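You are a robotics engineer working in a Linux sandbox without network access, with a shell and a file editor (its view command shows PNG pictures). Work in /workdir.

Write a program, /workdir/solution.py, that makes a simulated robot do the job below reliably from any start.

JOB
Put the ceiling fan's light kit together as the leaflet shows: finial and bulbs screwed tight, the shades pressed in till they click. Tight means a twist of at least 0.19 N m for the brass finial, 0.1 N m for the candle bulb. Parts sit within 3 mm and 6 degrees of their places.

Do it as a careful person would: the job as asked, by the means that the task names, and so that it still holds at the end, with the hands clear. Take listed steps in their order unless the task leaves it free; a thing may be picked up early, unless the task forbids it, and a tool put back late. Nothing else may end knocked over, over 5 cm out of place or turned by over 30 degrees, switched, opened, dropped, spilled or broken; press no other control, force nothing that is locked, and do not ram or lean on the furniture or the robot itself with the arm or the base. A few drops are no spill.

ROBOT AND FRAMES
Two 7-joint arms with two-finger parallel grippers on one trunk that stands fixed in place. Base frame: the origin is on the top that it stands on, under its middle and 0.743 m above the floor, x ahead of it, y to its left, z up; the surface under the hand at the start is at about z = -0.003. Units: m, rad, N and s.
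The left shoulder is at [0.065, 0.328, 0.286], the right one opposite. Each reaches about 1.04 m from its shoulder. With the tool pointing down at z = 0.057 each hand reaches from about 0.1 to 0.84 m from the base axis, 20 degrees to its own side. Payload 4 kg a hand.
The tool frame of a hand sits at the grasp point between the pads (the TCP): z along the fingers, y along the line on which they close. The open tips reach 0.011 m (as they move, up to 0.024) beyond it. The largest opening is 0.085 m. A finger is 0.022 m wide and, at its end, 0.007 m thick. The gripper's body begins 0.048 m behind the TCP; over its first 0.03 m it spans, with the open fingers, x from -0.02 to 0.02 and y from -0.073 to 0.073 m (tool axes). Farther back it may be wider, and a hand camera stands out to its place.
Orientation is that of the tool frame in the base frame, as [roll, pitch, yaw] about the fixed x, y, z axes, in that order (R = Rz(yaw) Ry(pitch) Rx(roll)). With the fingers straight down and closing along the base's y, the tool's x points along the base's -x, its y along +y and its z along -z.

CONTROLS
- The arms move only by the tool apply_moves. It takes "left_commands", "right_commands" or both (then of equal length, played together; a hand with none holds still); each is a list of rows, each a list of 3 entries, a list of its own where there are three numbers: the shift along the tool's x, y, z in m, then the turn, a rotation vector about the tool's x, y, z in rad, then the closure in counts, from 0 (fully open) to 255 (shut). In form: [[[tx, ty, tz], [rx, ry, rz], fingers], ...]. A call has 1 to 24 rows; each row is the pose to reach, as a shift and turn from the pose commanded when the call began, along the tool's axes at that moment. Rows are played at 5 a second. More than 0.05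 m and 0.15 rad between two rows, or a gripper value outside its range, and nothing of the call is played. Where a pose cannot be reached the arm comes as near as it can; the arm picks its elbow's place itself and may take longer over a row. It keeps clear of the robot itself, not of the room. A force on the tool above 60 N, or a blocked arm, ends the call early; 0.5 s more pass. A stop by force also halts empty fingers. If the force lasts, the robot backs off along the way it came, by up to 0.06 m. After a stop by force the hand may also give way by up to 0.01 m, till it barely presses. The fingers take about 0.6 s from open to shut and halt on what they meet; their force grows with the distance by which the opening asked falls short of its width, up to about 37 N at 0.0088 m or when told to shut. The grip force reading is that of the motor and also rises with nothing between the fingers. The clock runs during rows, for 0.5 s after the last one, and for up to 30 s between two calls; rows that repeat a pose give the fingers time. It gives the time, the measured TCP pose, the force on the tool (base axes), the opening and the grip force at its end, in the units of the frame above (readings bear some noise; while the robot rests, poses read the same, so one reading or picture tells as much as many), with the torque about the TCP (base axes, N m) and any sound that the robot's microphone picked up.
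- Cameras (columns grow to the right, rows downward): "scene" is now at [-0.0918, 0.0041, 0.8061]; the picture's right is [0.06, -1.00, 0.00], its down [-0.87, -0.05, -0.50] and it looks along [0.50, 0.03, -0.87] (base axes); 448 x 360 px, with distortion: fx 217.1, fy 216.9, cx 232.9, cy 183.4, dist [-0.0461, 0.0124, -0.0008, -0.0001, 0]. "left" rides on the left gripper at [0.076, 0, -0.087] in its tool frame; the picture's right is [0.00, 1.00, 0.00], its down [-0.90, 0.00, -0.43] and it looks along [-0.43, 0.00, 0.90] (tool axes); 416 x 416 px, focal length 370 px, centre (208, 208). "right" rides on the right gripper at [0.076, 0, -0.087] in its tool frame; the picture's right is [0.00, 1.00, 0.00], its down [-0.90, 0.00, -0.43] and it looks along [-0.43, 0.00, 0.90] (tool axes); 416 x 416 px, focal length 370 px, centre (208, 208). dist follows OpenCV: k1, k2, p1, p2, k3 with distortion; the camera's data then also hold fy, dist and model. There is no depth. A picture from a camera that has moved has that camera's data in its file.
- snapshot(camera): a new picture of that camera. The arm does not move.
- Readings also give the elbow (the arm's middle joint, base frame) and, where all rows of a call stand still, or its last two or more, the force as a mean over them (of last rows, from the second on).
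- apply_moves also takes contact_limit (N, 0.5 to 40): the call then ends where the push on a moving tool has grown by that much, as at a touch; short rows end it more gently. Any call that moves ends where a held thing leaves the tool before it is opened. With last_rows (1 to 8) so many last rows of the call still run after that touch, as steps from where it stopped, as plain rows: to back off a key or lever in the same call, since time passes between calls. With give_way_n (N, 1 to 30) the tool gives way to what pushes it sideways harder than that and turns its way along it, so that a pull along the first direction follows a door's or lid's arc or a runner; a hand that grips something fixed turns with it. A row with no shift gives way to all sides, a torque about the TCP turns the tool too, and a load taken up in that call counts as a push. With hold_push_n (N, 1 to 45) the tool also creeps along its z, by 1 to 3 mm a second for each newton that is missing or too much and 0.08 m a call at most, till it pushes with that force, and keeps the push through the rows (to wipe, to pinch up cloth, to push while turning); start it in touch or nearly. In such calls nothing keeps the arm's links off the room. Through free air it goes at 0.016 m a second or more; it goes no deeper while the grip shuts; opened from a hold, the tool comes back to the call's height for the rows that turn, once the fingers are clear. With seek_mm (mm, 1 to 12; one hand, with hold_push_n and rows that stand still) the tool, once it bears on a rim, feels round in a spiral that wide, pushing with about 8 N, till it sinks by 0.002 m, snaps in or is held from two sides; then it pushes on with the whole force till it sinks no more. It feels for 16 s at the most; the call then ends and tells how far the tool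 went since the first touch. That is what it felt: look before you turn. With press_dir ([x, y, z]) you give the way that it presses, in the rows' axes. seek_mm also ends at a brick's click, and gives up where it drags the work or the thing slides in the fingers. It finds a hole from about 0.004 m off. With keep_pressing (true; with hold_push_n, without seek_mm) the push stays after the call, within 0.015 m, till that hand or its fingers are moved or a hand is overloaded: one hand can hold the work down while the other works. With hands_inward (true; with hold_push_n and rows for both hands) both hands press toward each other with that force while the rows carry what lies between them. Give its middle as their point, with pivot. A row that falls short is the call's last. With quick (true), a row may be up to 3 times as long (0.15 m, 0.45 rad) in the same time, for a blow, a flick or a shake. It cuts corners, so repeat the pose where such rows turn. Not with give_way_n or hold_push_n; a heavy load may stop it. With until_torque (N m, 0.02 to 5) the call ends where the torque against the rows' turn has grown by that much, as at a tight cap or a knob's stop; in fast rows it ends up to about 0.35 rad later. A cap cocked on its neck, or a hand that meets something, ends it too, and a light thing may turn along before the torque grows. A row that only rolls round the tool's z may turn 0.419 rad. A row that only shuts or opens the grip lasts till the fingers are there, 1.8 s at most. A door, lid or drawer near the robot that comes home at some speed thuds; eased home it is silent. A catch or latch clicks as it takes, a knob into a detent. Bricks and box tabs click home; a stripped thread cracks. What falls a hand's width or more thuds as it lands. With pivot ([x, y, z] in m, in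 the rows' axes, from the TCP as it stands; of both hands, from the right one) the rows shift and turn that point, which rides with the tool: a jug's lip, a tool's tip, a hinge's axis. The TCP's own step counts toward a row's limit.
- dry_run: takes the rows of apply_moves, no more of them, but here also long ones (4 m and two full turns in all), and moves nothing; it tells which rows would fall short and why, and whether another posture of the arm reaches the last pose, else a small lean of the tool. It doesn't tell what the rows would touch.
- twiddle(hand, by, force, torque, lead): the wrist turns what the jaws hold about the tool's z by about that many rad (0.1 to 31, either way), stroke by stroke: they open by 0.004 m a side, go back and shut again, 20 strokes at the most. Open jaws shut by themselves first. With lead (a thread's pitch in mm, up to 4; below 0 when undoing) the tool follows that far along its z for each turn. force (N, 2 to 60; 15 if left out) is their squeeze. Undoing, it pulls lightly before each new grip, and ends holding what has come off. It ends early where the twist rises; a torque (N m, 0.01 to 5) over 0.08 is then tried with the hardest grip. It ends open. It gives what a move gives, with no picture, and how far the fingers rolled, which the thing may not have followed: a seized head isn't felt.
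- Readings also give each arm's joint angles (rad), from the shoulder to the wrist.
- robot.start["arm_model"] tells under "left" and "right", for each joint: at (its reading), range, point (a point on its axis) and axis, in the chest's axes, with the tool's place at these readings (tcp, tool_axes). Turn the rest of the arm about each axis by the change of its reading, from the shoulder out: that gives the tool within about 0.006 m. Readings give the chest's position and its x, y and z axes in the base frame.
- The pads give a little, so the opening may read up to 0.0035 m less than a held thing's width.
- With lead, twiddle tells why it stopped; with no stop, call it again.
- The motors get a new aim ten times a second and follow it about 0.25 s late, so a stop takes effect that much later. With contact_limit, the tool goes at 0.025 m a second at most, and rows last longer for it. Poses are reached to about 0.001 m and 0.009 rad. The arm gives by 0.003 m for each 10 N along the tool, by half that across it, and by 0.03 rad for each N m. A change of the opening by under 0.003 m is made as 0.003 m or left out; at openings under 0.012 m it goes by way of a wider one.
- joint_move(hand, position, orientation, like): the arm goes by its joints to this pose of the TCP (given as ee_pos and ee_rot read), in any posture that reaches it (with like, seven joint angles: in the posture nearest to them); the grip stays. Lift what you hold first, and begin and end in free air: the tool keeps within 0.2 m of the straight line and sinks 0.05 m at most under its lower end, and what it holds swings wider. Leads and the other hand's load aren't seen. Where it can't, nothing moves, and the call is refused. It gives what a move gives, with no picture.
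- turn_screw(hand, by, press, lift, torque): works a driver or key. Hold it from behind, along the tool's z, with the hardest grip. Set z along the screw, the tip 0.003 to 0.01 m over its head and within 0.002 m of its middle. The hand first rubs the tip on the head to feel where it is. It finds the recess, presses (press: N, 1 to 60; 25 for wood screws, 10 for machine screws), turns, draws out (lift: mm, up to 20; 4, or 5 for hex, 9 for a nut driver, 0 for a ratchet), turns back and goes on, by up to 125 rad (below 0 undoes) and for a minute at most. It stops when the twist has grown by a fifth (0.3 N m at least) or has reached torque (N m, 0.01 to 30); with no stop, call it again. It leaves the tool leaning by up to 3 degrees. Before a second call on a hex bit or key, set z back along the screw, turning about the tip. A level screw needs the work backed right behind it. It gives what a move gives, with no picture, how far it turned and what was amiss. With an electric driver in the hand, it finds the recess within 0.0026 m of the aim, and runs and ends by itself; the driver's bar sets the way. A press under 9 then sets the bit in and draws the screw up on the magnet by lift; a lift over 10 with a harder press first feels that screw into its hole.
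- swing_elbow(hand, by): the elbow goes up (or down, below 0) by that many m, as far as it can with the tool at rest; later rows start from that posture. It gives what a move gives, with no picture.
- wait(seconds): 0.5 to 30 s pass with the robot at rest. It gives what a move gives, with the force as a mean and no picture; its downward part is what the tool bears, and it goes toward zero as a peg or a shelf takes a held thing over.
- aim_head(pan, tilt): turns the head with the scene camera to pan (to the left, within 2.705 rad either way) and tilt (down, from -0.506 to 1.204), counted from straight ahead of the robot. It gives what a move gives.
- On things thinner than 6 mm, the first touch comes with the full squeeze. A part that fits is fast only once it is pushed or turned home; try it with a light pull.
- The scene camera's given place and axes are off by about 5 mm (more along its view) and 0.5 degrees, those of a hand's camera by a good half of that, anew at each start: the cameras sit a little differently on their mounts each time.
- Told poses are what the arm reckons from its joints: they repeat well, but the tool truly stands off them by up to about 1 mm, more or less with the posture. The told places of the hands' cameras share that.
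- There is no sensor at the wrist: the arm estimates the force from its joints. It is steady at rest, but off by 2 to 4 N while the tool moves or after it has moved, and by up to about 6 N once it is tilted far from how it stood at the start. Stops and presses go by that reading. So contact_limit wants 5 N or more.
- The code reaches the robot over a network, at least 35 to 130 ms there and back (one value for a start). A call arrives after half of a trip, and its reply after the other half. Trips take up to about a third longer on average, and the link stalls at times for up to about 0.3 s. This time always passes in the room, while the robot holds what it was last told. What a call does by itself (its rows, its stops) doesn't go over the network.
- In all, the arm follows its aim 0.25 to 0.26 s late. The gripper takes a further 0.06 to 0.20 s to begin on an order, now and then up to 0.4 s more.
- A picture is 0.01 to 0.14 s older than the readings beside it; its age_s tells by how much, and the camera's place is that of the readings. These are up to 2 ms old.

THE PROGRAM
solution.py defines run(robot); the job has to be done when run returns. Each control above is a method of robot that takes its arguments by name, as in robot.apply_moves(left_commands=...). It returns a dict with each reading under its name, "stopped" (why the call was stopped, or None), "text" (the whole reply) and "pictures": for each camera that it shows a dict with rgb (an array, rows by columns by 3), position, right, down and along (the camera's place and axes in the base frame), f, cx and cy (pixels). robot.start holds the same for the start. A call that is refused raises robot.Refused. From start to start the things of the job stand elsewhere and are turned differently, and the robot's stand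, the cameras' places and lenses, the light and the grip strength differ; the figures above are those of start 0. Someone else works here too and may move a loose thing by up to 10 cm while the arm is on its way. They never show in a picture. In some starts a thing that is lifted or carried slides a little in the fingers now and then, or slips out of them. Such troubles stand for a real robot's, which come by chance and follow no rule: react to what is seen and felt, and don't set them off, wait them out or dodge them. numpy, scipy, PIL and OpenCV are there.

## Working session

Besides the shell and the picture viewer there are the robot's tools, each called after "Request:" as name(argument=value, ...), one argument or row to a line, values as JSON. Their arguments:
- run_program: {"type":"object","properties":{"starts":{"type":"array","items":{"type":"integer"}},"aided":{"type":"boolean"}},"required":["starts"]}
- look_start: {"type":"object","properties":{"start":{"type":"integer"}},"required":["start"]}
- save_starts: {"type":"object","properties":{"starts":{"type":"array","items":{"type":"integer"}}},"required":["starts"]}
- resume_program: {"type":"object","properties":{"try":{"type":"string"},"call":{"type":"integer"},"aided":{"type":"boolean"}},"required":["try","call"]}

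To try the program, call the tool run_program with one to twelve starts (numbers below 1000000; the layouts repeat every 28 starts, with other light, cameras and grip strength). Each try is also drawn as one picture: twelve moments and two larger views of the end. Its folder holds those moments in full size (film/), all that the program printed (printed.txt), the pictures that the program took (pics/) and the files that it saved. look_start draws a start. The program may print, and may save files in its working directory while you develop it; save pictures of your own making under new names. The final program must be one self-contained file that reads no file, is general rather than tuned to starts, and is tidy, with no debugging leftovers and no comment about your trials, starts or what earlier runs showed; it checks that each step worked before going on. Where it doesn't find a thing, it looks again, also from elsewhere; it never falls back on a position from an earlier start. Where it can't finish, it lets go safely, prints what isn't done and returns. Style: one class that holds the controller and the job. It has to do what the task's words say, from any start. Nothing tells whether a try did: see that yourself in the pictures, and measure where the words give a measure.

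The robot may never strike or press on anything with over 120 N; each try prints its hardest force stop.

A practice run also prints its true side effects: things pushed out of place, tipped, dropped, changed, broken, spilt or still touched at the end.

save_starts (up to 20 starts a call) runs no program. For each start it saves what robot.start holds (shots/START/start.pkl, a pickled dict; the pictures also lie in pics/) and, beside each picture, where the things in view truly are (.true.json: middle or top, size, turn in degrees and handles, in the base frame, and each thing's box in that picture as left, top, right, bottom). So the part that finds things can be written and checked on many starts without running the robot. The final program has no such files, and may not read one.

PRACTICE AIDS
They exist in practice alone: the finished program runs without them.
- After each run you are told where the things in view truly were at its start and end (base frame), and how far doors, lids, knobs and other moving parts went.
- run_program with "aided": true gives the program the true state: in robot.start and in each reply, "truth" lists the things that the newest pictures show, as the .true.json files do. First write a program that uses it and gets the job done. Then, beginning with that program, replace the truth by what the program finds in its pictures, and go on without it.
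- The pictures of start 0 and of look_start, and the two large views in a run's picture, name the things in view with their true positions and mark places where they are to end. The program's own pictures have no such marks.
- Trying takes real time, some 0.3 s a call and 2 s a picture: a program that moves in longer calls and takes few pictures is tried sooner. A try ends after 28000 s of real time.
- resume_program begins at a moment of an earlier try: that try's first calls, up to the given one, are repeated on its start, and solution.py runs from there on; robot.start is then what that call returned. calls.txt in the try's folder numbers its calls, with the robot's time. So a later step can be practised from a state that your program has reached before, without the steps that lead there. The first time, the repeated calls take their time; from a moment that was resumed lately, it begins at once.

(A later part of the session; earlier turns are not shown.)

Request:
run_program(
  starts=[313,314,315,316,317,318,321,322,323,327,328,329],
)

```text
start 313: the program ran to its end; ended at 1810 s after 735 calls; force stops 0; side effects: none; picture: runs/061_start313/film.png
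truly, at the start (base frame, m): fan light fitter middle [0.465, 0.08, 0.041], turned -176.0 degrees; brass centre cover middle [0.304, 0.282, 0.016], turned 174.0 degrees; brass finial middle [0.192, 0.303, 0.018], turned -85.0 degrees; candle bulb middle [0.301, 0.179, 0.021], turned 56.0 degrees; candle bulb middle [0.26, 0.092, 0.021], turned -136.0 degrees; candle bulb middle [0.165, 0.192, 0.017], turned -144.0 degrees; candle bulb middle [0.172, 0.099, 0.021], turned 75.0 degrees; amber tulip shade middle [0.879, 0.247, 0.047], turned 60.0 degrees; amber tulip shade middle [0.728, 0.241, 0.047], turned -48.0 degrees; amber tulip shade middle [0.847, 0.067, 0.047], turned -59.0 degrees; amber tulip shade middle [0.712, 0.102, 0.047], turned 174.0 degrees; fan light leaflet middle [0.407, -0.224, 0.132], turned -178.0 degrees; bulb board middle [0.26, 0.206, 0.01], turned 174.0 degrees
truly, at the end (base frame, m): fan light fitter middle [0.465, 0.082, 0.041], turned 179.0 degrees; brass centre cover middle [0.465, 0.083, 0.058], turned 154.0 degrees; brass finial middle [0.465, 0.082, 0.087], turned -149.0 degrees; candle bulb middle [0.399, 0.15, 0.092], turned 137.0 degrees; candle bulb middle [0.53, 0.015, 0.092], turned 138.0 degrees; candle bulb middle [0.397, 0.017, 0.092], turned 106.0 degrees; candle bulb middle [0.532, 0.148, 0.092], turned -75.0 degrees; amber tulip shade middle [0.399, 0.15, 0.084], turned -119.0 degrees; amber tulip shade middle [0.532, 0.148, 0.084], turned -3.0 degrees; amber tulip shade middle [0.397, 0.017, 0.084], turned 152.0 degrees; amber tulip shade middle [0.53, 0.015, 0.084], turned 128.0 degrees; keep carton short first flap middle [0.398, -0.546, 0.205], turned to 128.8 degrees (shut 0.0, open 190.0); keep carton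 long front flap middle [0.208, -0.713, 0.181], turned to 162.5 degrees (shut 0.0, open 190.0); keep carton long rear flap middle [0.548, -0.746, 0.193], turned to 150.1 degrees (shut 0.0, open 190.0)
truly, parts that move: keep carton short first flap turns from 0 (shut) to 190 (open) degrees: 128.8 at the start, 128.8 to 128.8 on the way, 128.8 at the end; keep carton long rear flap turns from 0 (shut) to 190 (open) degrees: 150.1 at the start, 150.1 to 150.1 on the way, 150.1 at the end; keep carton long front flap turns from 0 (shut) to 190 (open) degrees: 162.5 at the start, 162.5 to 162.5 on the way, 162.5 at the end
The light kit is put together.

start 314: the program ran to its end; ended at 1809 s after 759 calls; force stops 0; side effects: none; picture: runs/061_start314/film.png
truly, at the start (base frame, m): fan light fitter middle [0.486, 0.102, 0.034], turned 85.0 degrees; brass centre cover middle [0.321, 0.3, 0.009], turned -180.0 degrees; brass finial middle [0.196, 0.254, 0.006], turned 145.0 degrees; candle bulb middle [0.324, 0.203, 0.013], turned 81.0 degrees; candle bulb middle [0.291, 0.115, 0.013], turned -148.0 degrees; candle bulb middle [0.266, 0.187, 0.014], turned -153.0 degrees; candle bulb middle [0.218, 0.102, 0.013], turned 132.0 degrees; amber tulip shade middle [0.923, 0.321, 0.04], turned -78.0 degrees; amber tulip shade middle [0.731, 0.292, 0.04], turned 176.0 degrees; amber tulip shade middle [0.868, 0.118, 0.04], turned 169.0 degrees; amber tulip shade middle [0.722, 0.162, 0.04], turned 176.0 degrees; fan light leaflet middle [0.503, -0.171, 0.125], turned 165.0 degrees; bulb board middle [0.286, 0.221, 0.003], turned -180.0 degrees
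truly, at the end (base frame, m): fan light fitter middle [0.483, 0.106, 0.034], turned 81.0 degrees; brass centre cover middle [0.483, 0.106, 0.05], turned 166.0 degrees; brass finial middle [0.483, 0.106, 0.078], turned -20.0 degrees; candle bulb middle [0.429, 0.181, 0.083], turned 153.0 degrees; candle bulb middle [0.537, 0.031, 0.083], turned -130.0 degrees; candle bulb middle [0.408, 0.052, 0.083], turned 146.0 degrees; candle bulb middle [0.558, 0.16, 0.083], turned 167.0 degrees; amber tulip shade middle [0.408, 0.052, 0.075], turned -2.0 degrees; amber tulip shade middle [0.429, 0.181, 0.075], turned 83.0 degrees; amber tulip shade middle [0.537, 0.031, 0.075], turned 35.0 degrees; amber tulip shade middle [0.558, 0.16, 0.075], turned 117.0 degrees; keep carton short first flap middle [0.502, -0.513, 0.182], turned to 139.0 degrees (shut 0.0, open 190.0); keep carton long front flap middle [0.342, -0.699, 0.177], turned to 150.1 degrees (shut 0.0, open 190.0)
truly, parts that move: keep carton short first flap turns from 0 (shut) to 190 (open) degrees: 139 at the start, 139 to 139 on the way, 139 at the end; keep carton long front flap turns from 0 (shut) to 190 (open) degrees: 150.1 at the start, 150.1 to 150.1 on the way, 150.1 at the end; keep carton long rear flap turns from 0 (shut) to 190 (open) degrees: 154.2 at the start, 154.2 to 154.2 on the way, 154.2 at the end
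The light kit is put together.

start 315: the program ran to its end; ended at 1607 s after 688 calls; force stops 0; side effects: none; picture: runs/061_start315/film.png
truly, at the start (base frame, m): fan light fitter middle [0.528, 0.113, 0.034], turned -94.0 degrees; brass centre cover middle [0.305, 0.333, 0.008], turned 178.0 degrees; brass finial middle [0.188, 0.317, 0.01], turned -40.0 degrees; candle bulb middle [0.276, 0.242, 0.013], turned 129.0 degrees; candle bulb middle [0.316, 0.152, 0.013], turned 56.0 degrees; candle bulb middle [0.199, 0.258, 0.013], turned 52.0 degrees; candle bulb middle [0.232, 0.16, 0.013], turned 118.0 degrees; amber tulip shade middle [0.895, 0.397, 0.039], turned -99.0 degrees; amber tulip shade middle [0.762, 0.348, 0.039], turned 66.0 degrees; amber tulip shade middle [0.855, 0.213, 0.039], turned -177.0 degrees; amber tulip shade middle [0.735, 0.186, 0.039], turned 10.0 degrees; fan light leaflet middle [0.555, -0.147, 0.124], turned -171.0 degrees; bulb board middle [0.265, 0.253, 0.002], turned 178.0 degrees
truly, at the end (base frame, m): fan light fitter middle [0.525, 0.113, 0.034], turned -100.0 degrees; brass centre cover middle [0.525, 0.113, 0.051], turned 141.0 degrees; brass finial middle [0.525, 0.113, 0.08], turned 175.0 degrees; candle bulb middle [0.47, 0.191, 0.086], turned -72.0 degrees; candle bulb middle [0.604, 0.168, 0.086], turned -56.0 degrees; candle bulb middle [0.447, 0.058, 0.086], turned -110.0 degrees; candle bulb middle [0.58, 0.034, 0.086], turned -72.0 degrees; amber tulip shade middle [0.447, 0.058, 0.077], turned 141.0 degrees; amber tulip shade middle [0.604, 0.168, 0.077], turned 97.0 degrees; amber tulip shade middle [0.58, 0.034, 0.077], turned 120.0 degrees; amber tulip shade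 middle [0.47, 0.191, 0.077], turned 101.0 degrees; keep carton long front flap middle [0.357, -0.671, 0.15], turned to 179.2 degrees (shut 0.0, open 190.0); keep carton short first flap middle [0.516, -0.463, 0.144], turned to 180.5 degrees (shut 0.0, open 190.0)
truly, parts that move: keep carton short first flap turns from 0 (shut) to 190 (open) degrees: 180.5 at the start, 180.5 to 180.5 on the way, 180.5 at the end; keep carton long front flap turns from 0 (shut) to 190 (open) degrees: 179.2 at the start, 179.2 to 179.2 on the way, 179.2 at the end; keep carton long rear flap turns from 0 (shut) to 190 (open) degrees: 163.7 at the start, 163.7 to 163.7 on the way, 163.7 at the end
The light kit is put together.

start 316: the program ran to its end; ended at 1611 s after 714 calls; force stops 0; side effects: none; picture: runs/061_start316/film.png
truly, at the start (base frame, m): fan light fitter middle [0.484, 0.023, 0.039], turned -106.0 degrees; brass centre cover middle [0.289, 0.262, 0.013], turned 175.0 degrees; brass finial middle [0.205, 0.269, 0.02], turned 175.0 degrees; candle bulb middle [0.283, 0.197, 0.047], turned 175.0 degrees; candle bulb middle [0.192, 0.094, 0.018], turned -51.0 degrees; candle bulb middle [0.171, 0.227, 0.018], turned 89.0 degrees; candle bulb middle [0.267, 0.062, 0.018], turned 5.0 degrees; amber tulip shade middle [0.87, 0.211, 0.045], turned 82.0 degrees; amber tulip shade middle [0.698, 0.229, 0.045], turned -45.0 degrees; amber tulip shade middle [0.811, 0.088, 0.045], turned -6.0 degrees; amber tulip shade middle [0.72, -0.036, 0.039], turned -97.0 degrees; fan light leaflet middle [0.548, -0.252, 0.129], turned -174.0 degrees; bulb board middle [0.246, 0.185, 0.007], turned 175.0 degrees; shade board middle [0.764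, 0.141, -0.001], turned 175.0 degrees
truly, at the end (base frame, m): fan light fitter middle [0.482, 0.025, 0.039], turned -110.0 degrees; brass centre cover middle [0.482, 0.025, 0.056], turned 142.0 degrees; brass finial middle [0.482, 0.025, 0.084], turned -159.0 degrees; candle bulb middle [0.568, 0.065, 0.089], turned -97.0 degrees; candle bulb middle [0.397, -0.016, 0.089], turned -156.0 degrees; candle bulb middle [0.442, 0.11, 0.089], turned -45.0 degrees; candle bulb middle [0.523, -0.061, 0.089], turned -135.0 degrees; amber tulip shade middle [0.397, -0.016, 0.081], turned -53.0 degrees; amber tulip shade middle [0.568, 0.065, 0.081], turned -90.0 degrees; amber tulip shade middle [0.523, -0.061, 0.081], turned -112.0 degrees; amber tulip shade middle [0.442, 0.11, 0.081], turned 21.0 degrees; keep carton short first flap middle [0.393, -0.567, 0.194], turned to 132.8 degrees (shut 0.0, open 190.0); keep carton long front flap middle [0.207, -0.735, 0.163], turned to 173.5 degrees (shut 0.0, open 190.0); keep carton long rear flap middle [0.541, -0.763, 0.185], turned to 150.1 degrees (shut 0.0, open 190.0)
truly, parts that move: keep carton short first flap turns from 0 (shut) to 190 (open) degrees: 132.8 at the start, 132.8 to 132.8 on the way, 132.8 at the end; keep carton long front flap turns from 0 (shut) to 190 (open) degrees: 173.5 at the start, 173.5 to 173.5 on the way, 173.5 at the end; keep carton long rear flap turns from 0 (shut) to 190 (open) degrees: 150.1 at the start, 150.1 to 150.1 on the way, 150.1 at the end
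The light kit is put together.

start 317: the simulator could not run this start; take another

start 318: the program ran to its end; ended at 1754 s after 724 calls; force stops 0; side effects: none; picture: runs/061_start318/film.png
truly, at the start (base frame, m): fan light fitter middle [0.525, 0.158, 0.043], turned -171.0 degrees; brass centre cover middle [0.302, 0.342, 0.017], turned -174.0 degrees; brass finial middle [0.202, 0.282, 0.019], turned 47.0 degrees; candle bulb middle [0.308, 0.274, 0.051], turned -174.0 degrees; candle bulb middle [0.249, 0.084, 0.015], turned -29.0 degrees; candle bulb middle [0.191, 0.22, 0.021], turned 137.0 degrees; candle bulb middle [0.288, 0.21, 0.022], turned -83.0 degrees; amber tulip shade middle [0.854, 0.39, 0.049], turned -18.0 degrees; amber tulip shade middle [0.739, 0.368, 0.049], turned -180.0 degrees; amber tulip shade middle [0.881, 0.215, 0.049], turned -116.0 degrees; amber tulip shade middle [0.739, 0.247, 0.049], turned -180.0 degrees; fan light leaflet middle [0.619, -0.128, 0.131], turned -178.0 degrees; bulb board middle [0.272, 0.254, 0.01], turned -174.0 degrees
truly, at the end (base frame, m): fan light fitter middle [0.523, 0.16, 0.043], turned -175.0 degrees; brass centre cover middle [0.523, 0.16, 0.061], turned 123.0 degrees; brass finial middle [0.523, 0.16, 0.091], turned 70.0 degrees; candle bulb middle [0.586, 0.236, 0.096], turned -82.0 degrees; candle bulb middle [0.599, 0.097, 0.096], turned 94.0 degrees; candle bulb middle [0.447, 0.223, 0.096], turned 143.0 degrees; candle bulb middle [0.46, 0.084, 0.096], turned 32.0 degrees; amber tulip shade middle [0.447, 0.223, 0.087], turned -139.0 degrees; amber tulip shade middle [0.599, 0.097, 0.087], turned 119.0 degrees; amber tulip shade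 middle [0.46, 0.084, 0.087], turned 137.0 degrees; amber tulip shade middle [0.586, 0.236, 0.087], turned 120.0 degrees; keep carton long front flap middle [0.381, -0.662, 0.174], turned to 174.6 degrees (shut 0.0, open 190.0); keep carton short first flap middle [0.544, -0.438, 0.181], turned to 162.8 degrees (shut 0.0, open 190.0)
truly, parts that move: keep carton short first flap turns from 0 (shut) to 190 (open) degrees: 162.8 at the start, 162.8 to 162.8 on the way, 162.8 at the end; keep carton long front flap turns from 0 (shut) to 190 (open) degrees: 174.6 at the start, 174.6 to 174.6 on the way, 174.6 at the end; keep carton long rear flap turns from 0 (shut) to 190 (open) degrees: 167.9 at the start, 167.9 to 167.9 on the way, 167.9 at the end
The light kit is put together.

start 321: the program ran to its end; ended at 1599 s after 680 calls; force stops 0; side effects: none; picture: runs/061_start321/film.png
truly, at the start (base frame, m): fan light fitter middle [0.497, -0.001, 0.037], turned 89.0 degrees; brass centre cover middle [0.277, 0.288, 0.011], turned 176.0 degrees; brass finial middle [0.188, 0.294, 0.018], turned 176.0 degrees; candle bulb middle [0.272, 0.219, 0.046], turned 176.0 degrees; candle bulb middle [0.197, 0.113, 0.016], turned 53.0 degrees; candle bulb middle [0.213, 0.188, 0.016], turned 76.0 degrees; candle bulb middle [0.149, 0.154, 0.016], turned -75.0 degrees; amber tulip shade middle [0.85, 0.21, 0.043], turned -19.0 degrees; amber tulip shade middle [0.685, 0.233, 0.043], turned 175.0 degrees; amber tulip shade middle [0.807, 0.09, 0.043], turned 175.0 degrees; amber tulip shade middle [0.684, 0.12, 0.043], turned 91.0 degrees; fan light leaflet middle [0.405, -0.236, 0.125], turned 170.0 degrees; bulb board middle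 [0.233, 0.206, 0.005], turned 176.0 degrees
truly, at the end (base frame, m): fan light fitter middle [0.492, -0.002, 0.037], turned 84.0 degrees; brass centre cover middle [0.493, -0.003, 0.055], turned 142.0 degrees; brass finial middle [0.492, -0.002, 0.086], turned 107.0 degrees; candle bulb middle [0.569, 0.06, 0.091], turned -156.0 degrees; candle bulb middle [0.414, -0.065, 0.091], turned 171.0 degrees; candle bulb middle [0.555, -0.08, 0.091], turned 155.0 degrees; candle bulb middle [0.429, 0.075, 0.091], turned 116.0 degrees; amber tulip shade middle [0.414, -0.065, 0.082], turned -139.0 degrees; amber tulip shade middle [0.429, 0.075, 0.082], turned 101.0 degrees; amber tulip shade middle [0.555, -0.08, 0.082], turned 117.0 degrees; amber tulip shade middle [0.569, 0.06, 0.082], turned 45.0 degrees; keep carton short first flap middle [0.38, -0.544, 0.169], turned to 152.3 degrees (shut 0.0, open 190.0); keep carton long front flap middle [0.209, -0.719, 0.178], turned to 145.9 degrees (shut 0.0, open 190.0); keep carton long rear flap middle [0.523, -0.744, 0.175], turned to 150.1 degrees (shut 0.0, open 190.0)
truly, parts that move: keep carton short first flap turns from 0 (shut) to 190 (open) degrees: 152.3 at the start, 152.3 to 152.3 on the way, 152.3 at the end; keep carton long front flap turns from 0 (shut) to 190 (open) degrees: 145.9 at the start, 145.9 to 145.9 on the way, 145.9 at the end; keep carton long rear flap turns from 0 (shut) to 190 (open) degrees: 150.1 at the start, 150.1 to 150.1 on the way, 150.1 at the end
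The light kit is put together.

start 322: the program ran to its end; ended at 1736 s after 732 calls; force stops 0; side effects: none; picture: runs/061_start322/film.png
truly, at the start (base frame, m): fan light fitter middle [0.513, 0.027, 0.032], turned 93.0 degrees; brass centre cover middle [0.322, 0.279, 0.008], turned 179.0 degrees; brass finial middle [0.257, 0.28, 0.01], turned -43.0 degrees; candle bulb middle [0.321, 0.216, 0.04], turned 179.0 degrees; candle bulb middle [0.382, -0.021, 0.007], turned 126.0 degrees; candle bulb middle [0.251, 0.217, 0.04], turned 179.0 degrees; candle bulb middle [0.219, 0.092, 0.013], turned 18.0 degrees; amber tulip shade middle [0.912, 0.256, 0.039], turned 9.0 degrees; amber tulip shade middle [0.744, 0.241, 0.039], turned 175.0 degrees; amber tulip shade middle [0.855, 0.083, 0.039], turned 79.0 degrees; amber tulip shade middle [0.734, 0.108, 0.039], turned 175.0 degrees; fan light leaflet middle [0.406, -0.204, 0.124], turned 178.0 degrees; bulb board middle [0.286, 0.202, 0.002], turned 179.0 degrees; shade board middle [0.806, 0.169, -0.005], turned 175.0 degrees
truly, at the end (base frame, m): fan light fitter middle [0.506, 0.027, 0.032], turned 87.0 degrees; brass centre cover middle [0.506, 0.027, 0.049], turned 143.0 degrees; brass finial middle [0.506, 0.027, 0.077], turned 69.0 degrees; candle bulb middle [0.573, 0.089, 0.082], turned -37.0 degrees; candle bulb middle [0.444, 0.095, 0.082], turned 78.0 degrees; candle bulb middle [0.568, -0.04, 0.082], turned 147.0 degrees; candle bulb middle [0.438, -0.035, 0.082], turned 115.0 degrees; amber tulip shade middle [0.438, -0.035, 0.074], turned -138.0 degrees; amber tulip shade middle [0.568, -0.04, 0.074], turned 117.0 degrees; amber tulip shade middle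 [0.444, 0.095, 0.074], turned 153.0 degrees; amber tulip shade middle [0.573, 0.089, 0.074], turned 113.0 degrees; keep carton short first flap middle [0.44, -0.529, 0.193], turned to 138.8 degrees (shut 0.0, open 190.0); keep carton long front flap middle [0.254, -0.71, 0.188], turned to 150.2 degrees (shut 0.0, open 190.0)
truly, parts that move: keep carton short first flap turns from 0 (shut) to 190 (open) degrees: 138.8 at the start, 138.8 to 138.8 on the way, 138.8 at the end; keep carton long front flap turns from 0 (shut) to 190 (open) degrees: 150.2 at the start, 150.2 to 150.2 on the way, 150.2 at the end
The light kit is put together.

start 323: the program ran to its end; ended at 1875 s after 808 calls; force stops 0; side effects: none; picture: runs/061_start323/film.png
truly, at the start (base frame, m): fan light fitter middle [0.516, 0.069, 0.031], turned -105.0 degrees; brass centre cover middle [0.282, 0.312, 0.008], turned 174.0 degrees; brass finial middle [0.203, 0.32, 0.014], turned 174.0 degrees; candle bulb middle [0.276, 0.251, 0.039], turned 174.0 degrees; candle bulb middle [0.189, 0.019, 0.007], turned -96.0 degrees; candle bulb middle [0.185, 0.284, 0.012], turned 80.0 degrees; candle bulb middle [0.305, 0.119, 0.012], turned 49.0 degrees; amber tulip shade middle [0.96, 0.374, 0.023], turned 6.0 degrees; amber tulip shade middle [0.707, 0.288, 0.037], turned -79.0 degrees; amber tulip shade middle [0.837, 0.159, 0.037], turned 177.0 degrees; amber tulip shade middle [0.722, 0.165, 0.037], turned 177.0 degrees; fan light leaflet middle [0.428, -0.172, 0.124], turned 177.0 degrees; bulb board middle [0.241, 0.24, 0.002], turned 174.0 degrees
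truly, at the end (base frame, m): fan light fitter middle [0.515, 0.07, 0.031], turned -110.0 degrees; brass centre cover middle [0.515, 0.07, 0.047], turned 143.0 degrees; brass finial middle [0.515, 0.07, 0.074], turned 40.0 degrees; candle bulb middle [0.595, 0.108, 0.079], turned -89.0 degrees; candle bulb middle [0.552, -0.01, 0.079], turned 91.0 degrees; candle bulb middle [0.434, 0.033, 0.079], turned 110.0 degrees; candle bulb middle [0.477, 0.151, 0.079], turned 167.0 degrees; amber tulip shade middle [0.434, 0.033, 0.071], turned 136.0 degrees; amber tulip shade middle [0.477, 0.151, 0.071], turned -155.0 degrees; amber tulip shade middle [0.552, -0.01, 0.071], turned 86.0 degrees; amber tulip shade middle [0.595, 0.108, 0.071], turned 133.0 degrees; keep carton short first flap middle [0.453, -0.469, 0.164], turned to 181.5 degrees (shut 0.0, open 190.0); keep carton long front flap middle [0.267, -0.691, 0.209], turned to 143.8 degrees (shut 0.0, open 190.0)
truly, parts that move: keep carton short first flap turns from 0 (shut) to 190 (open) degrees: 181.5 at the start, 181.5 to 181.5 on the way, 181.5 at the end; keep carton long front flap turns from 0 (shut) to 190 (open) degrees: 143.8 at the start, 143.8 to 143.8 on the way, 143.8 at the end
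The light kit is put together.

start 327: the program ran to its end; ended at 1882 s after 759 calls; force stops 0; side effects: none; picture: runs/061_start327/film.png
truly, at the start (base frame, m): fan light fitter middle [0.505, 0.09, 0.035], turned -5.0 degrees; brass centre cover middle [0.338, 0.3, 0.009], turned 177.0 degrees; brass finial middle [0.239, 0.301, 0.011], turned 59.0 degrees; candle bulb middle [0.334, 0.232, 0.043], turned 177.0 degrees; candle bulb middle [0.294, 0.139, 0.014], turned -28.0 degrees; candle bulb middle [0.224, 0.23, 0.013], turned -32.0 degrees; candle bulb middle [0.228, 0.173, 0.014], turned -15.0 degrees; amber tulip shade middle [0.862, 0.235, 0.041], turned -4.0 degrees; amber tulip shade middle [0.751, 0.244, 0.041], turned -177.0 degrees; amber tulip shade middle [0.884, 0.126, 0.041], turned -177.0 degrees; amber tulip shade middle [0.759, 0.119, 0.041], turned -177.0 degrees; fan light leaflet middle [0.426, -0.214, 0.124], turned 180.0 degrees; bulb board middle [0.296, 0.219, 0.002], turned 177.0 degrees
truly, at the end (base frame, m): fan light fitter middle [0.499, 0.092, 0.035], turned -6.0 degrees; brass centre cover middle [0.5, 0.092, 0.052], turned 152.0 degrees; brass finial middle [0.499, 0.092, 0.082], turned 131.0 degrees; candle bulb middle [0.575, 0.153, 0.087], turned 51.0 degrees; candle bulb middle [0.561, 0.016, 0.087], turned -153.0 degrees; candle bulb middle [0.438, 0.168, 0.087], turned -47.0 degrees; candle bulb middle [0.423, 0.03, 0.087], turned 58.0 degrees; amber tulip shade middle [0.561, 0.016, 0.079], turned -123.0 degrees; amber tulip shade middle [0.438, 0.168, 0.079], turned -58.0 degrees; amber tulip shade middle [0.423, 0.03, 0.079], turned 76.0 degrees; amber tulip shade middle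 [0.575, 0.153, 0.079], turned 108.0 degrees; keep carton short first flap middle [0.442, -0.513, 0.188], turned to 150.1 degrees (shut 0.0, open 190.0); keep carton long front flap middle [0.241, -0.703, 0.163], turned to 179.5 degrees (shut 0.0, open 190.0)
truly, parts that move: keep carton short first flap turns from 0 (shut) to 190 (open) degrees: 150.1 at the start, 150.1 to 150.1 on the way, 150.1 at the end; keep carton long front flap turns from 0 (shut) to 190 (open) degrees: 179.5 at the start, 179.5 to 179.5 on the way, 179.5 at the end; keep carton long rear flap turns from 0 (shut) to 190 (open) degrees: 184.4 at the start, 184.4 to 184.4 on the way, 184.4 at the end
The light kit is put together.

start 328: the program ran to its end; ended at 1689 s after 715 calls; force stops 0; side effects: none; picture: runs/061_start328/film.png
truly, at the start (base frame, m): fan light fitter middle [0.527, 0.023, 0.036], turned 110.0 degrees; brass centre cover middle [0.331, 0.275, 0.011], turned -29.0 degrees; brass finial middle [0.255, 0.27, 0.017], turned 177.0 degrees; candle bulb middle [0.18, 0.236, 0.009], turned 128.0 degrees; candle bulb middle [0.366, 0.122, 0.016], turned -98.0 degrees; candle bulb middle [0.344, 0.169, 0.016], turned -140.0 degrees; candle bulb middle [0.219, 0.081, 0.016], turned 37.0 degrees; amber tulip shade middle [0.936, 0.222, 0.042], turned 6.0 degrees; amber tulip shade middle [0.756, 0.23, 0.042], turned 177.0 degrees; amber tulip shade middle [0.898, 0.051, 0.042], turned -120.0 degrees; amber tulip shade middle [0.728, -0.059, 0.028], turned -10.0 degrees; fan light leaflet middle [0.462, -0.245, 0.126], turned -178.0 degrees; bulb board middle [0.299, 0.187, 0.005], turned 177.0 degrees
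truly, at the end (base frame, m): fan light fitter middle [0.523, 0.027, 0.036], turned 104.0 degrees; brass centre cover middle [0.524, 0.027, 0.053], turned -65.0 degrees; brass finial middle [0.523, 0.027, 0.081], turned 151.0 degrees; candle bulb middle [0.474, -0.054, 0.086], turned -102.0 degrees; candle bulb middle [0.442, 0.076, 0.086], turned -82.0 degrees; candle bulb middle [0.604, -0.022, 0.086], turned 143.0 degrees; candle bulb middle [0.572, 0.107, 0.086], turned -81.0 degrees; amber tulip shade middle [0.442, 0.076, 0.078], turned -129.0 degrees; amber tulip shade middle [0.572, 0.107, 0.078], turned 163.0 degrees; amber tulip shade middle [0.604, -0.022, 0.078], turned -73.0 degrees; amber tulip shade middle [0.474, -0.054, 0.078], turned 75.0 degrees; keep carton short first flap middle [0.472, -0.55, 0.195], turned to 136.8 degrees (shut 0.0, open 190.0); keep carton long front flap middle [0.294, -0.733, 0.188], turned to 150.2 degrees (shut 0.0, open 190.0)
truly, parts that move: keep carton short first flap turns from 0 (shut) to 190 (open) degrees: 136.8 at the start, 136.8 to 136.8 on the way, 136.8 at the end; keep carton long front flap turns from 0 (shut) to 190 (open) degrees: 150.2 at the start, 150.2 to 150.2 on the way, 150.2 at the end
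The light kit is put together.

start 329: the program ran to its end; ended at 1878 s after 790 calls; force stops 0; side effects: none; picture: runs/061_start329/film.png
truly, at the start (base frame, m): fan light fitter middle [0.472, 0.063, 0.038], turned -7.0 degrees; brass centre cover middle [0.298, 0.297, 0.013], turned 175.0 degrees; brass finial middle [0.171, 0.212, 0.015], turned 124.0 degrees; candle bulb middle [0.3, 0.182, 0.017], turned 162.0 degrees; candle bulb middle [0.192, 0.32, 0.017], turned 22.0 degrees; candle bulb middle [0.215, 0.2, 0.017], turned 68.0 degrees; candle bulb middle [0.309, 0.092, 0.017], turned -29.0 degrees; amber tulip shade middle [0.846, 0.219, 0.044], turned 0.0 degrees; amber tulip shade middle [0.703, 0.265, 0.044], turned -41.0 degrees; amber tulip shade middle [0.85, 0.087, 0.044], turned -122.0 degrees; amber tulip shade middle [0.703, 0.116, 0.044], turned 175.0 degrees; fan light leaflet middle [0.352, -0.174, 0.128], turned 166.0 degrees; bulb board middle [0.255, 0.217, 0.006], turned 175.0 degrees
truly, at the end (base frame, m): fan light fitter middle [0.471, 0.061, 0.038], turned -7.0 degrees; brass centre cover middle [0.471, 0.061, 0.056], turned 145.0 degrees; brass finial middle [0.471, 0.061, 0.085], turned -154.0 degrees; candle bulb middle [0.53, -0.015, 0.09], turned -124.0 degrees; candle bulb middle [0.394, 0.002, 0.09], turned 148.0 degrees; candle bulb middle [0.411, 0.138, 0.09], turned -54.0 degrees; candle bulb middle [0.547, 0.121, 0.09], turned -37.0 degrees; amber tulip shade middle [0.53, -0.015, 0.082], turned -121.0 degrees; amber tulip shade middle [0.411, 0.138, 0.082], turned -148.0 degrees; amber tulip shade middle [0.394, 0.002, 0.082], turned 89.0 degrees; amber tulip shade middle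 [0.547, 0.121, 0.082], turned 130.0 degrees; keep carton short first flap middle [0.407, -0.51, 0.176], turned to 162.1 degrees (shut 0.0, open 190.0); keep carton long front flap middle [0.212, -0.702, 0.155], turned to 187.0 degrees (shut 0.0, open 190.0); keep carton long rear flap middle [0.568, -0.731, 0.166], turned to 176.0 degrees (shut 0.0, open 190.0)
truly, parts that move: keep carton short first flap turns from 0 (shut) to 190 (open) degrees: 162.1 at the start, 162.1 to 162.1 on the way, 162.1 at the end; keep carton long front flap turns from 0 (shut) to 190 (open) degrees: 187 at the start, 187 to 187 on the way, 187 at the end; keep carton long rear flap turns from 0 (shut) to 190 (open) degrees: 176 at the start, 176 to 176 on the way, 176 at the end
The light kit is put together.
```

```bash
cd /workdir && cmp solution.py bak/v061.py && echo same && wc -l solution.py && grep -n -i 'trial\|debug\|truth\|pickle\|open(\|HOOK' solution.py; ls runs/061_start313; head -c 900 runs/061_start313/calls.txt; echo; for d in runs/061_start*; do echo "$d printed: $(tr '\n' ' ' < $d/printed.txt 2>/dev/null)"; done; echo; echo '--- sounds and torque stops in the traced run of the same logic (060)'; for d in runs/060_start*; do echo "$d clicks $(grep -c -i "'.*\(click\|snap\)\|a click\|a snap" $d/trace.txt) crack $(grep -c -i crack $d/trace.txt) thud $(grep -c -i thud $d/trace.txt) torque $(grep -c -i 'torque' $d/trace.txt)"; done; grep -i 'torque' runs/060_start310/trace.txt | cut -c1-210 | head -12; grep -i 'click\|a snap' runs/060_start310/trace.txt | cut -c1-210 | head
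```

```text
same
1432 solution.py
calls.txt
film
film.png
pics
printed.txt
solution.py
1 0.8 s apply_moves
2 1.6 s apply_moves
3 8.4 s joint_move
4 11.6 s joint_move
5 19.0 s joint_move
6 19.1 s snapshot
7 23.5 s joint_move
8 23.6 s snapshot
9 27.5 s joint_move
10 34.6 s joint_move
11 34.8 s snapshot
12 36.6 s joint_move
13 36.8 s snapshot
14 39.2 s joint_move
15 62.0 s joint_move
16 62.1 s snapshot
17 67.2 s joint_move
18 67.3 s snapshot
19 70.9 s joint_move
20 71.0 s snapshot
21 76.3 s joint_move
22 78.3 s joint_move
23 81.2 s joint_move
24 81.3 s snapshot
25 91.4 s joint_move
26 91.5 s snapshot
27 95.9 s joint_move
28 96.0 s snapshot
29 99.4 s joint_move
30 102.7 s joint_move
31 106.4 s joint_move
32 106.5 s snapshot
33 112.0 s joint_move
34 112.2 s snapshot
35 140.1 s joint_move
36 143.5 s joint_move
37 143.6 s snapshot
38 147.5 s joint_move
39 147.6 s snapshot
40 156.2 s joint_move
41 161.5 s joint_move
42 161.6 s snapshot
43 170.2 s joint_move
44 174.7 s joint_move
4
runs/061_start313 printed: The light kit is put together. 
runs/061_start314 printed: The light kit is put together. 
runs/061_start315 printed: The light kit is put together. 
runs/061_start316 printed: The light kit is put together. 
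runs/061_start318 printed: The light kit is put together. 
runs/061_start321 printed: The light kit is put together. 
runs/061_start322 printed: The light kit is put together. 
runs/061_start323 printed: The light kit is put together. 
runs/061_start327 printed: The light kit is put together. 
runs/061_start328 printed: The light kit is put together. 
runs/061_start329 printed: The light kit is put together. 

--- sounds and torque stops in the traced run of the same logic (060)
runs/060_start280 clicks 0 crack 0 thud 0 torque 10
runs/060_start292 clicks 0 crack 0 thud 0 torque 10
runs/060_start296 clicks 0 crack 0 thud 0 torque 10
runs/060_start297 clicks 0 crack 0 thud 0 torque 10
runs/060_start298 clicks 0 crack 0 thud 0 torque 10
runs/060_start305 clicks 0 crack 0 thud 0 torque 10
runs/060_start306 clicks 0 crack 0 thud 0 torque 10
runs/060_start308 clicks 0 crack 0 thud 0 torque 10
runs/060_start309 clicks 0 crack 0 thud 0 torque 10
runs/060_start310 clicks 0 crack 0 thud 0 torque 11
runs/060_start311 clicks 0 crack 0 thud 0 torque 11
runs/060_start312 clicks 0 crack 0 thud 0 torque 11
 520.8    56  #173 apply r [0.5047, 0.1169, 0.0981]  F[0.7, 1.5, 0.4] M-0.4 w0.0264 rows24 stopped in row 24 (right hand): the torque grew by the amount asked; the commanded pose is now the measured on 
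 527.2    56  #176 apply r [0.5035, 0.1175, 0.0984]  F[0.1, 1.3, 2.2] M-0.27 w0.026 rows24 stopped in row 5 (right hand): the torque grew by the amount asked; the commanded pose is now the measured one 
 679.3    63  #243 apply l [0.5514, 0.2017, 0.1119]  F[-0.4, -0.3, 1.1] M0.11 w0.0325 rows16 stopped in row 15 (left hand): the torque grew by the amount asked; the commanded pose is now the measured one 
 687.8    63  #246 apply l [0.5519, 0.2015, 0.1123]  F[-0.6, 1.1, 0.5] M-0.01 w0.0319 rows24 stopped in row 5 (left hand): the torque grew by the amount asked; the commanded pose is now the measured one 
 861.0    69  #315 apply r [0.5856, 0.0682, 0.1145]  F[-0.2, 0.5, 1.7] M0.08 w0.0325 rows20 stopped in row 19 (right hand): the torque grew by the amount asked; the commanded pose is now the measured on 
 886.0    69  #322 apply r [0.5846, 0.0684, 0.1128]  F[-1.3, 1.1, 1.7] M-0.16 w0.0319 rows24 stopped in row 6 (right hand): the torque grew by the amount asked; the commanded pose is now the measured one 
 890.5    69  #325 apply r [0.5842, 0.0687, 0.113]  F[0.1, 1.1, 1.8] M0.02 w0.0325 rows24 stopped in row 5 (right hand): the torque grew by the amount asked; the commanded pose is now the measured one 
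1076.9    75  #401 apply r [0.4187, 0.1706, 0.1123]  F[0.2, -0.4, 2.0] M0.06 w0.0325 rows16 stopped in row 16 (right hand): the torque grew by the amount asked; the commanded pose is now the measured on 
1085.5    75  #404 apply r [0.4174, 0.1718, 0.1126]  F[-1.2, 1.0, 1.5] M-0.15 w0.0325 rows24 stopped in row 6 (right hand): the torque grew by the amount asked; the commanded pose is now the measured one 
1256.8    82  #475 apply r [0.4462, 0.0387, 0.1125]  F[0.0, 1.0, 1.1] M-0.38 w0.0319 rows16 stopped in row 16 (right hand): the torque grew by the amount asked; the commanded pose is now the measured on 
1265.1    82  #478 apply r [0.4449, 0.04, 0.1124]  F[0.3, 0.5, 0.5] M-0.33 w0.0325 rows24 stopped in row 5 (right hand): the torque grew by the amount asked; the commanded pose is now the measured one 
```

View /workdir/runs/061_start323/film.png

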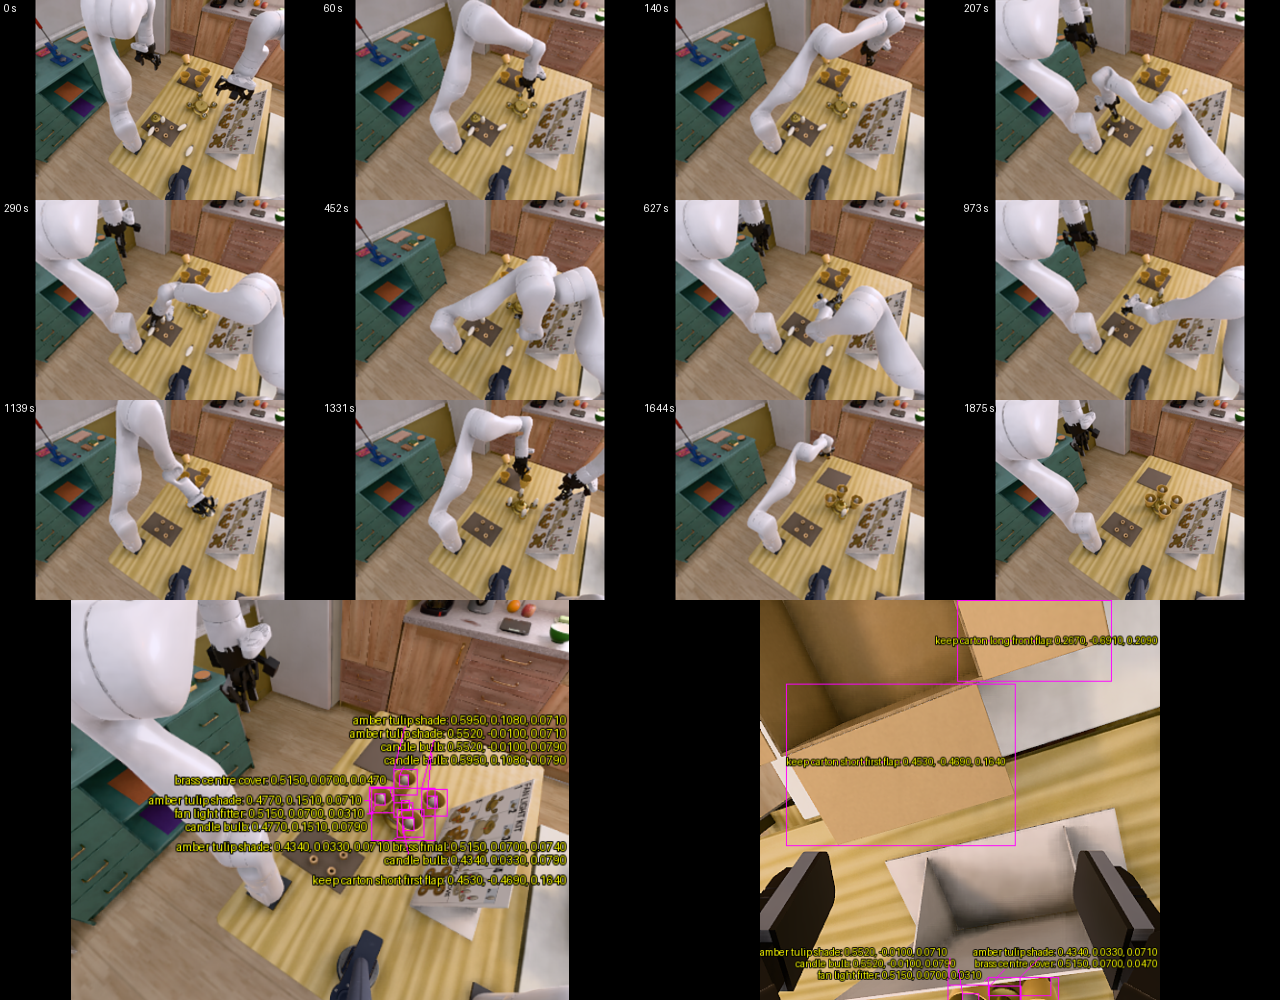

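```bash
cd /workdir && f=runs/060_start310/trace.txt; n=$(grep -n -m1 '>press' $f | cut -d: -f1); sed -n "$n,$((n+26))p" $f | grep -v ' joint ' | sed 's/  */ /g; s/; the commanded[^A-Z]*one//' | cut -c1-230; echo ---; for d in runs/060_start*; do echo "$d $(grep '#[0-9]* \(apply\|joint\)' $d/trace.txt | grep -c -i 'click\|snap')"; done | tr '\n' ';'
```

```text
1378.3 93 >press shade 0
1397.2 93 #534 apply l [0.551, 0.197, 0.2117] F[-0.1, 0.1, 0.3] M-0.12 w0.0428 rows2 
1397.2 93 snap left v100 [0.59 0.263 0.299] [-0.22 -0.37 -0.9 ]
1397.2 94 fitter <fitter [0.4976 0.1189 0.0484] [0.56 0.83 0. ] 0.69 err[ 0.4 -0.9 -7.4]> [v100] [-0. 0. -0.1]
1398.8 94 #536 apply l [0.5512, 0.1986, 0.17] F[-0.3, 0.1, 0.8] M0.06 w0.0428 rows2 
1402.2 94 #537 apply l [0.5523, 0.1981, 0.1109] F[1.5, 0.0, 3.7] M0.04 w0.0428 rows13 
1402.2 94 off [ 0.7 -0.5 1.3]
1403.2 94 #538 apply l [0.5518, 0.1985, 0.1103] F[2.0, -0.8, 8.1] M0.03 w0.0428 rows2 
1404.2 94 #539 apply l [0.5519, 0.1986, 0.1102] F[1.3, -0.5, 11.2] M0.0 w0.0428 rows2 
1405.3 94 #540 apply l [0.5527, 0.199, 0.1096] F[1.1, 0.2, 15.9] M-0.04 w0.0428 rows2 
1406.3 94 #541 apply l [0.5529, 0.1991, 0.1087] F[2.6, 0.4, 18.8] M0.06 w0.0424 rows2 snap
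1407.9 94 #542 apply l [0.5519, 0.1988, 0.1091] F[2.7, -0.6, 1.1] M0.05 w0.0428 rows5 
1410.4 94 #543 apply l [0.5519, 0.1983, 0.2114] F[0.3, 0.7, 0.7] M-0.05 w0.0428 rows9 
1410.4 94 off [ 0.3 -0.3 0.8]
1410.4 94 STEP at call 543 scale 1.021 table -0.0018
1410.4 94 plans <shade [0.7181 0.3004 0.0482] [-0. -0. 1.] 0.86 err[-0.1 -0.4 -1.2]> 10 [plan(21.3 left direct=True z=[ 0.24 0.06 -0.97] lean=14)]
1410.4 94 plans <shade [0.8592 0.1805 0.0479] [-0. 0. 1.] 0.78 err[ 0.8 -0.5 -0.9]> 10 [plan(20.3 left direct=True z=[ 0.32 -0.15 -0.94] lean=20)]
1410.4 95 plans <shade [0.8516 0.3527 0.0479] [0. 0. 1.] 0.77 err[ 0.4 0.3 -0.9]> 10 [plan(20.7 left direct=True z=[ 0.33 0.11 -0.94] lean=20)]
1410.4 95 >fetch <shade [0.7181 0.3004 0.0482] [-0. -0. 1.] 0.86 err[-0.1 -0.4 -1.2]>
1410.4 95 plans <shade [0.7181 0.3004 0.0482] [-0. -0. 1.] 0.86 err[-0.1 -0.4 -1.2]> 10 [plan(21.1 left direct=True z=[ 0.24 0.06 -0.97] lean=14)]
1417.1 95 #545 apply l [0.7123, 0.2276, 0.1388] F[0.4, -0.2, -0.4] M0.13 w0.0851 rows2 
1417.1 95 snap left v101 [0.766 0.15 0.208] [-0.21 0.66 -0.72]
---
runs/060_start280 4;runs/060_start292 4;runs/060_start296 4;runs/060_start297 4;runs/060_start298 4;runs/060_start305 4;runs/060_start306 4;runs/060_start308 4;runs/060_start309 4;runs/060_start310 4;runs/060_start311 4;runs/060_start312 4;
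```

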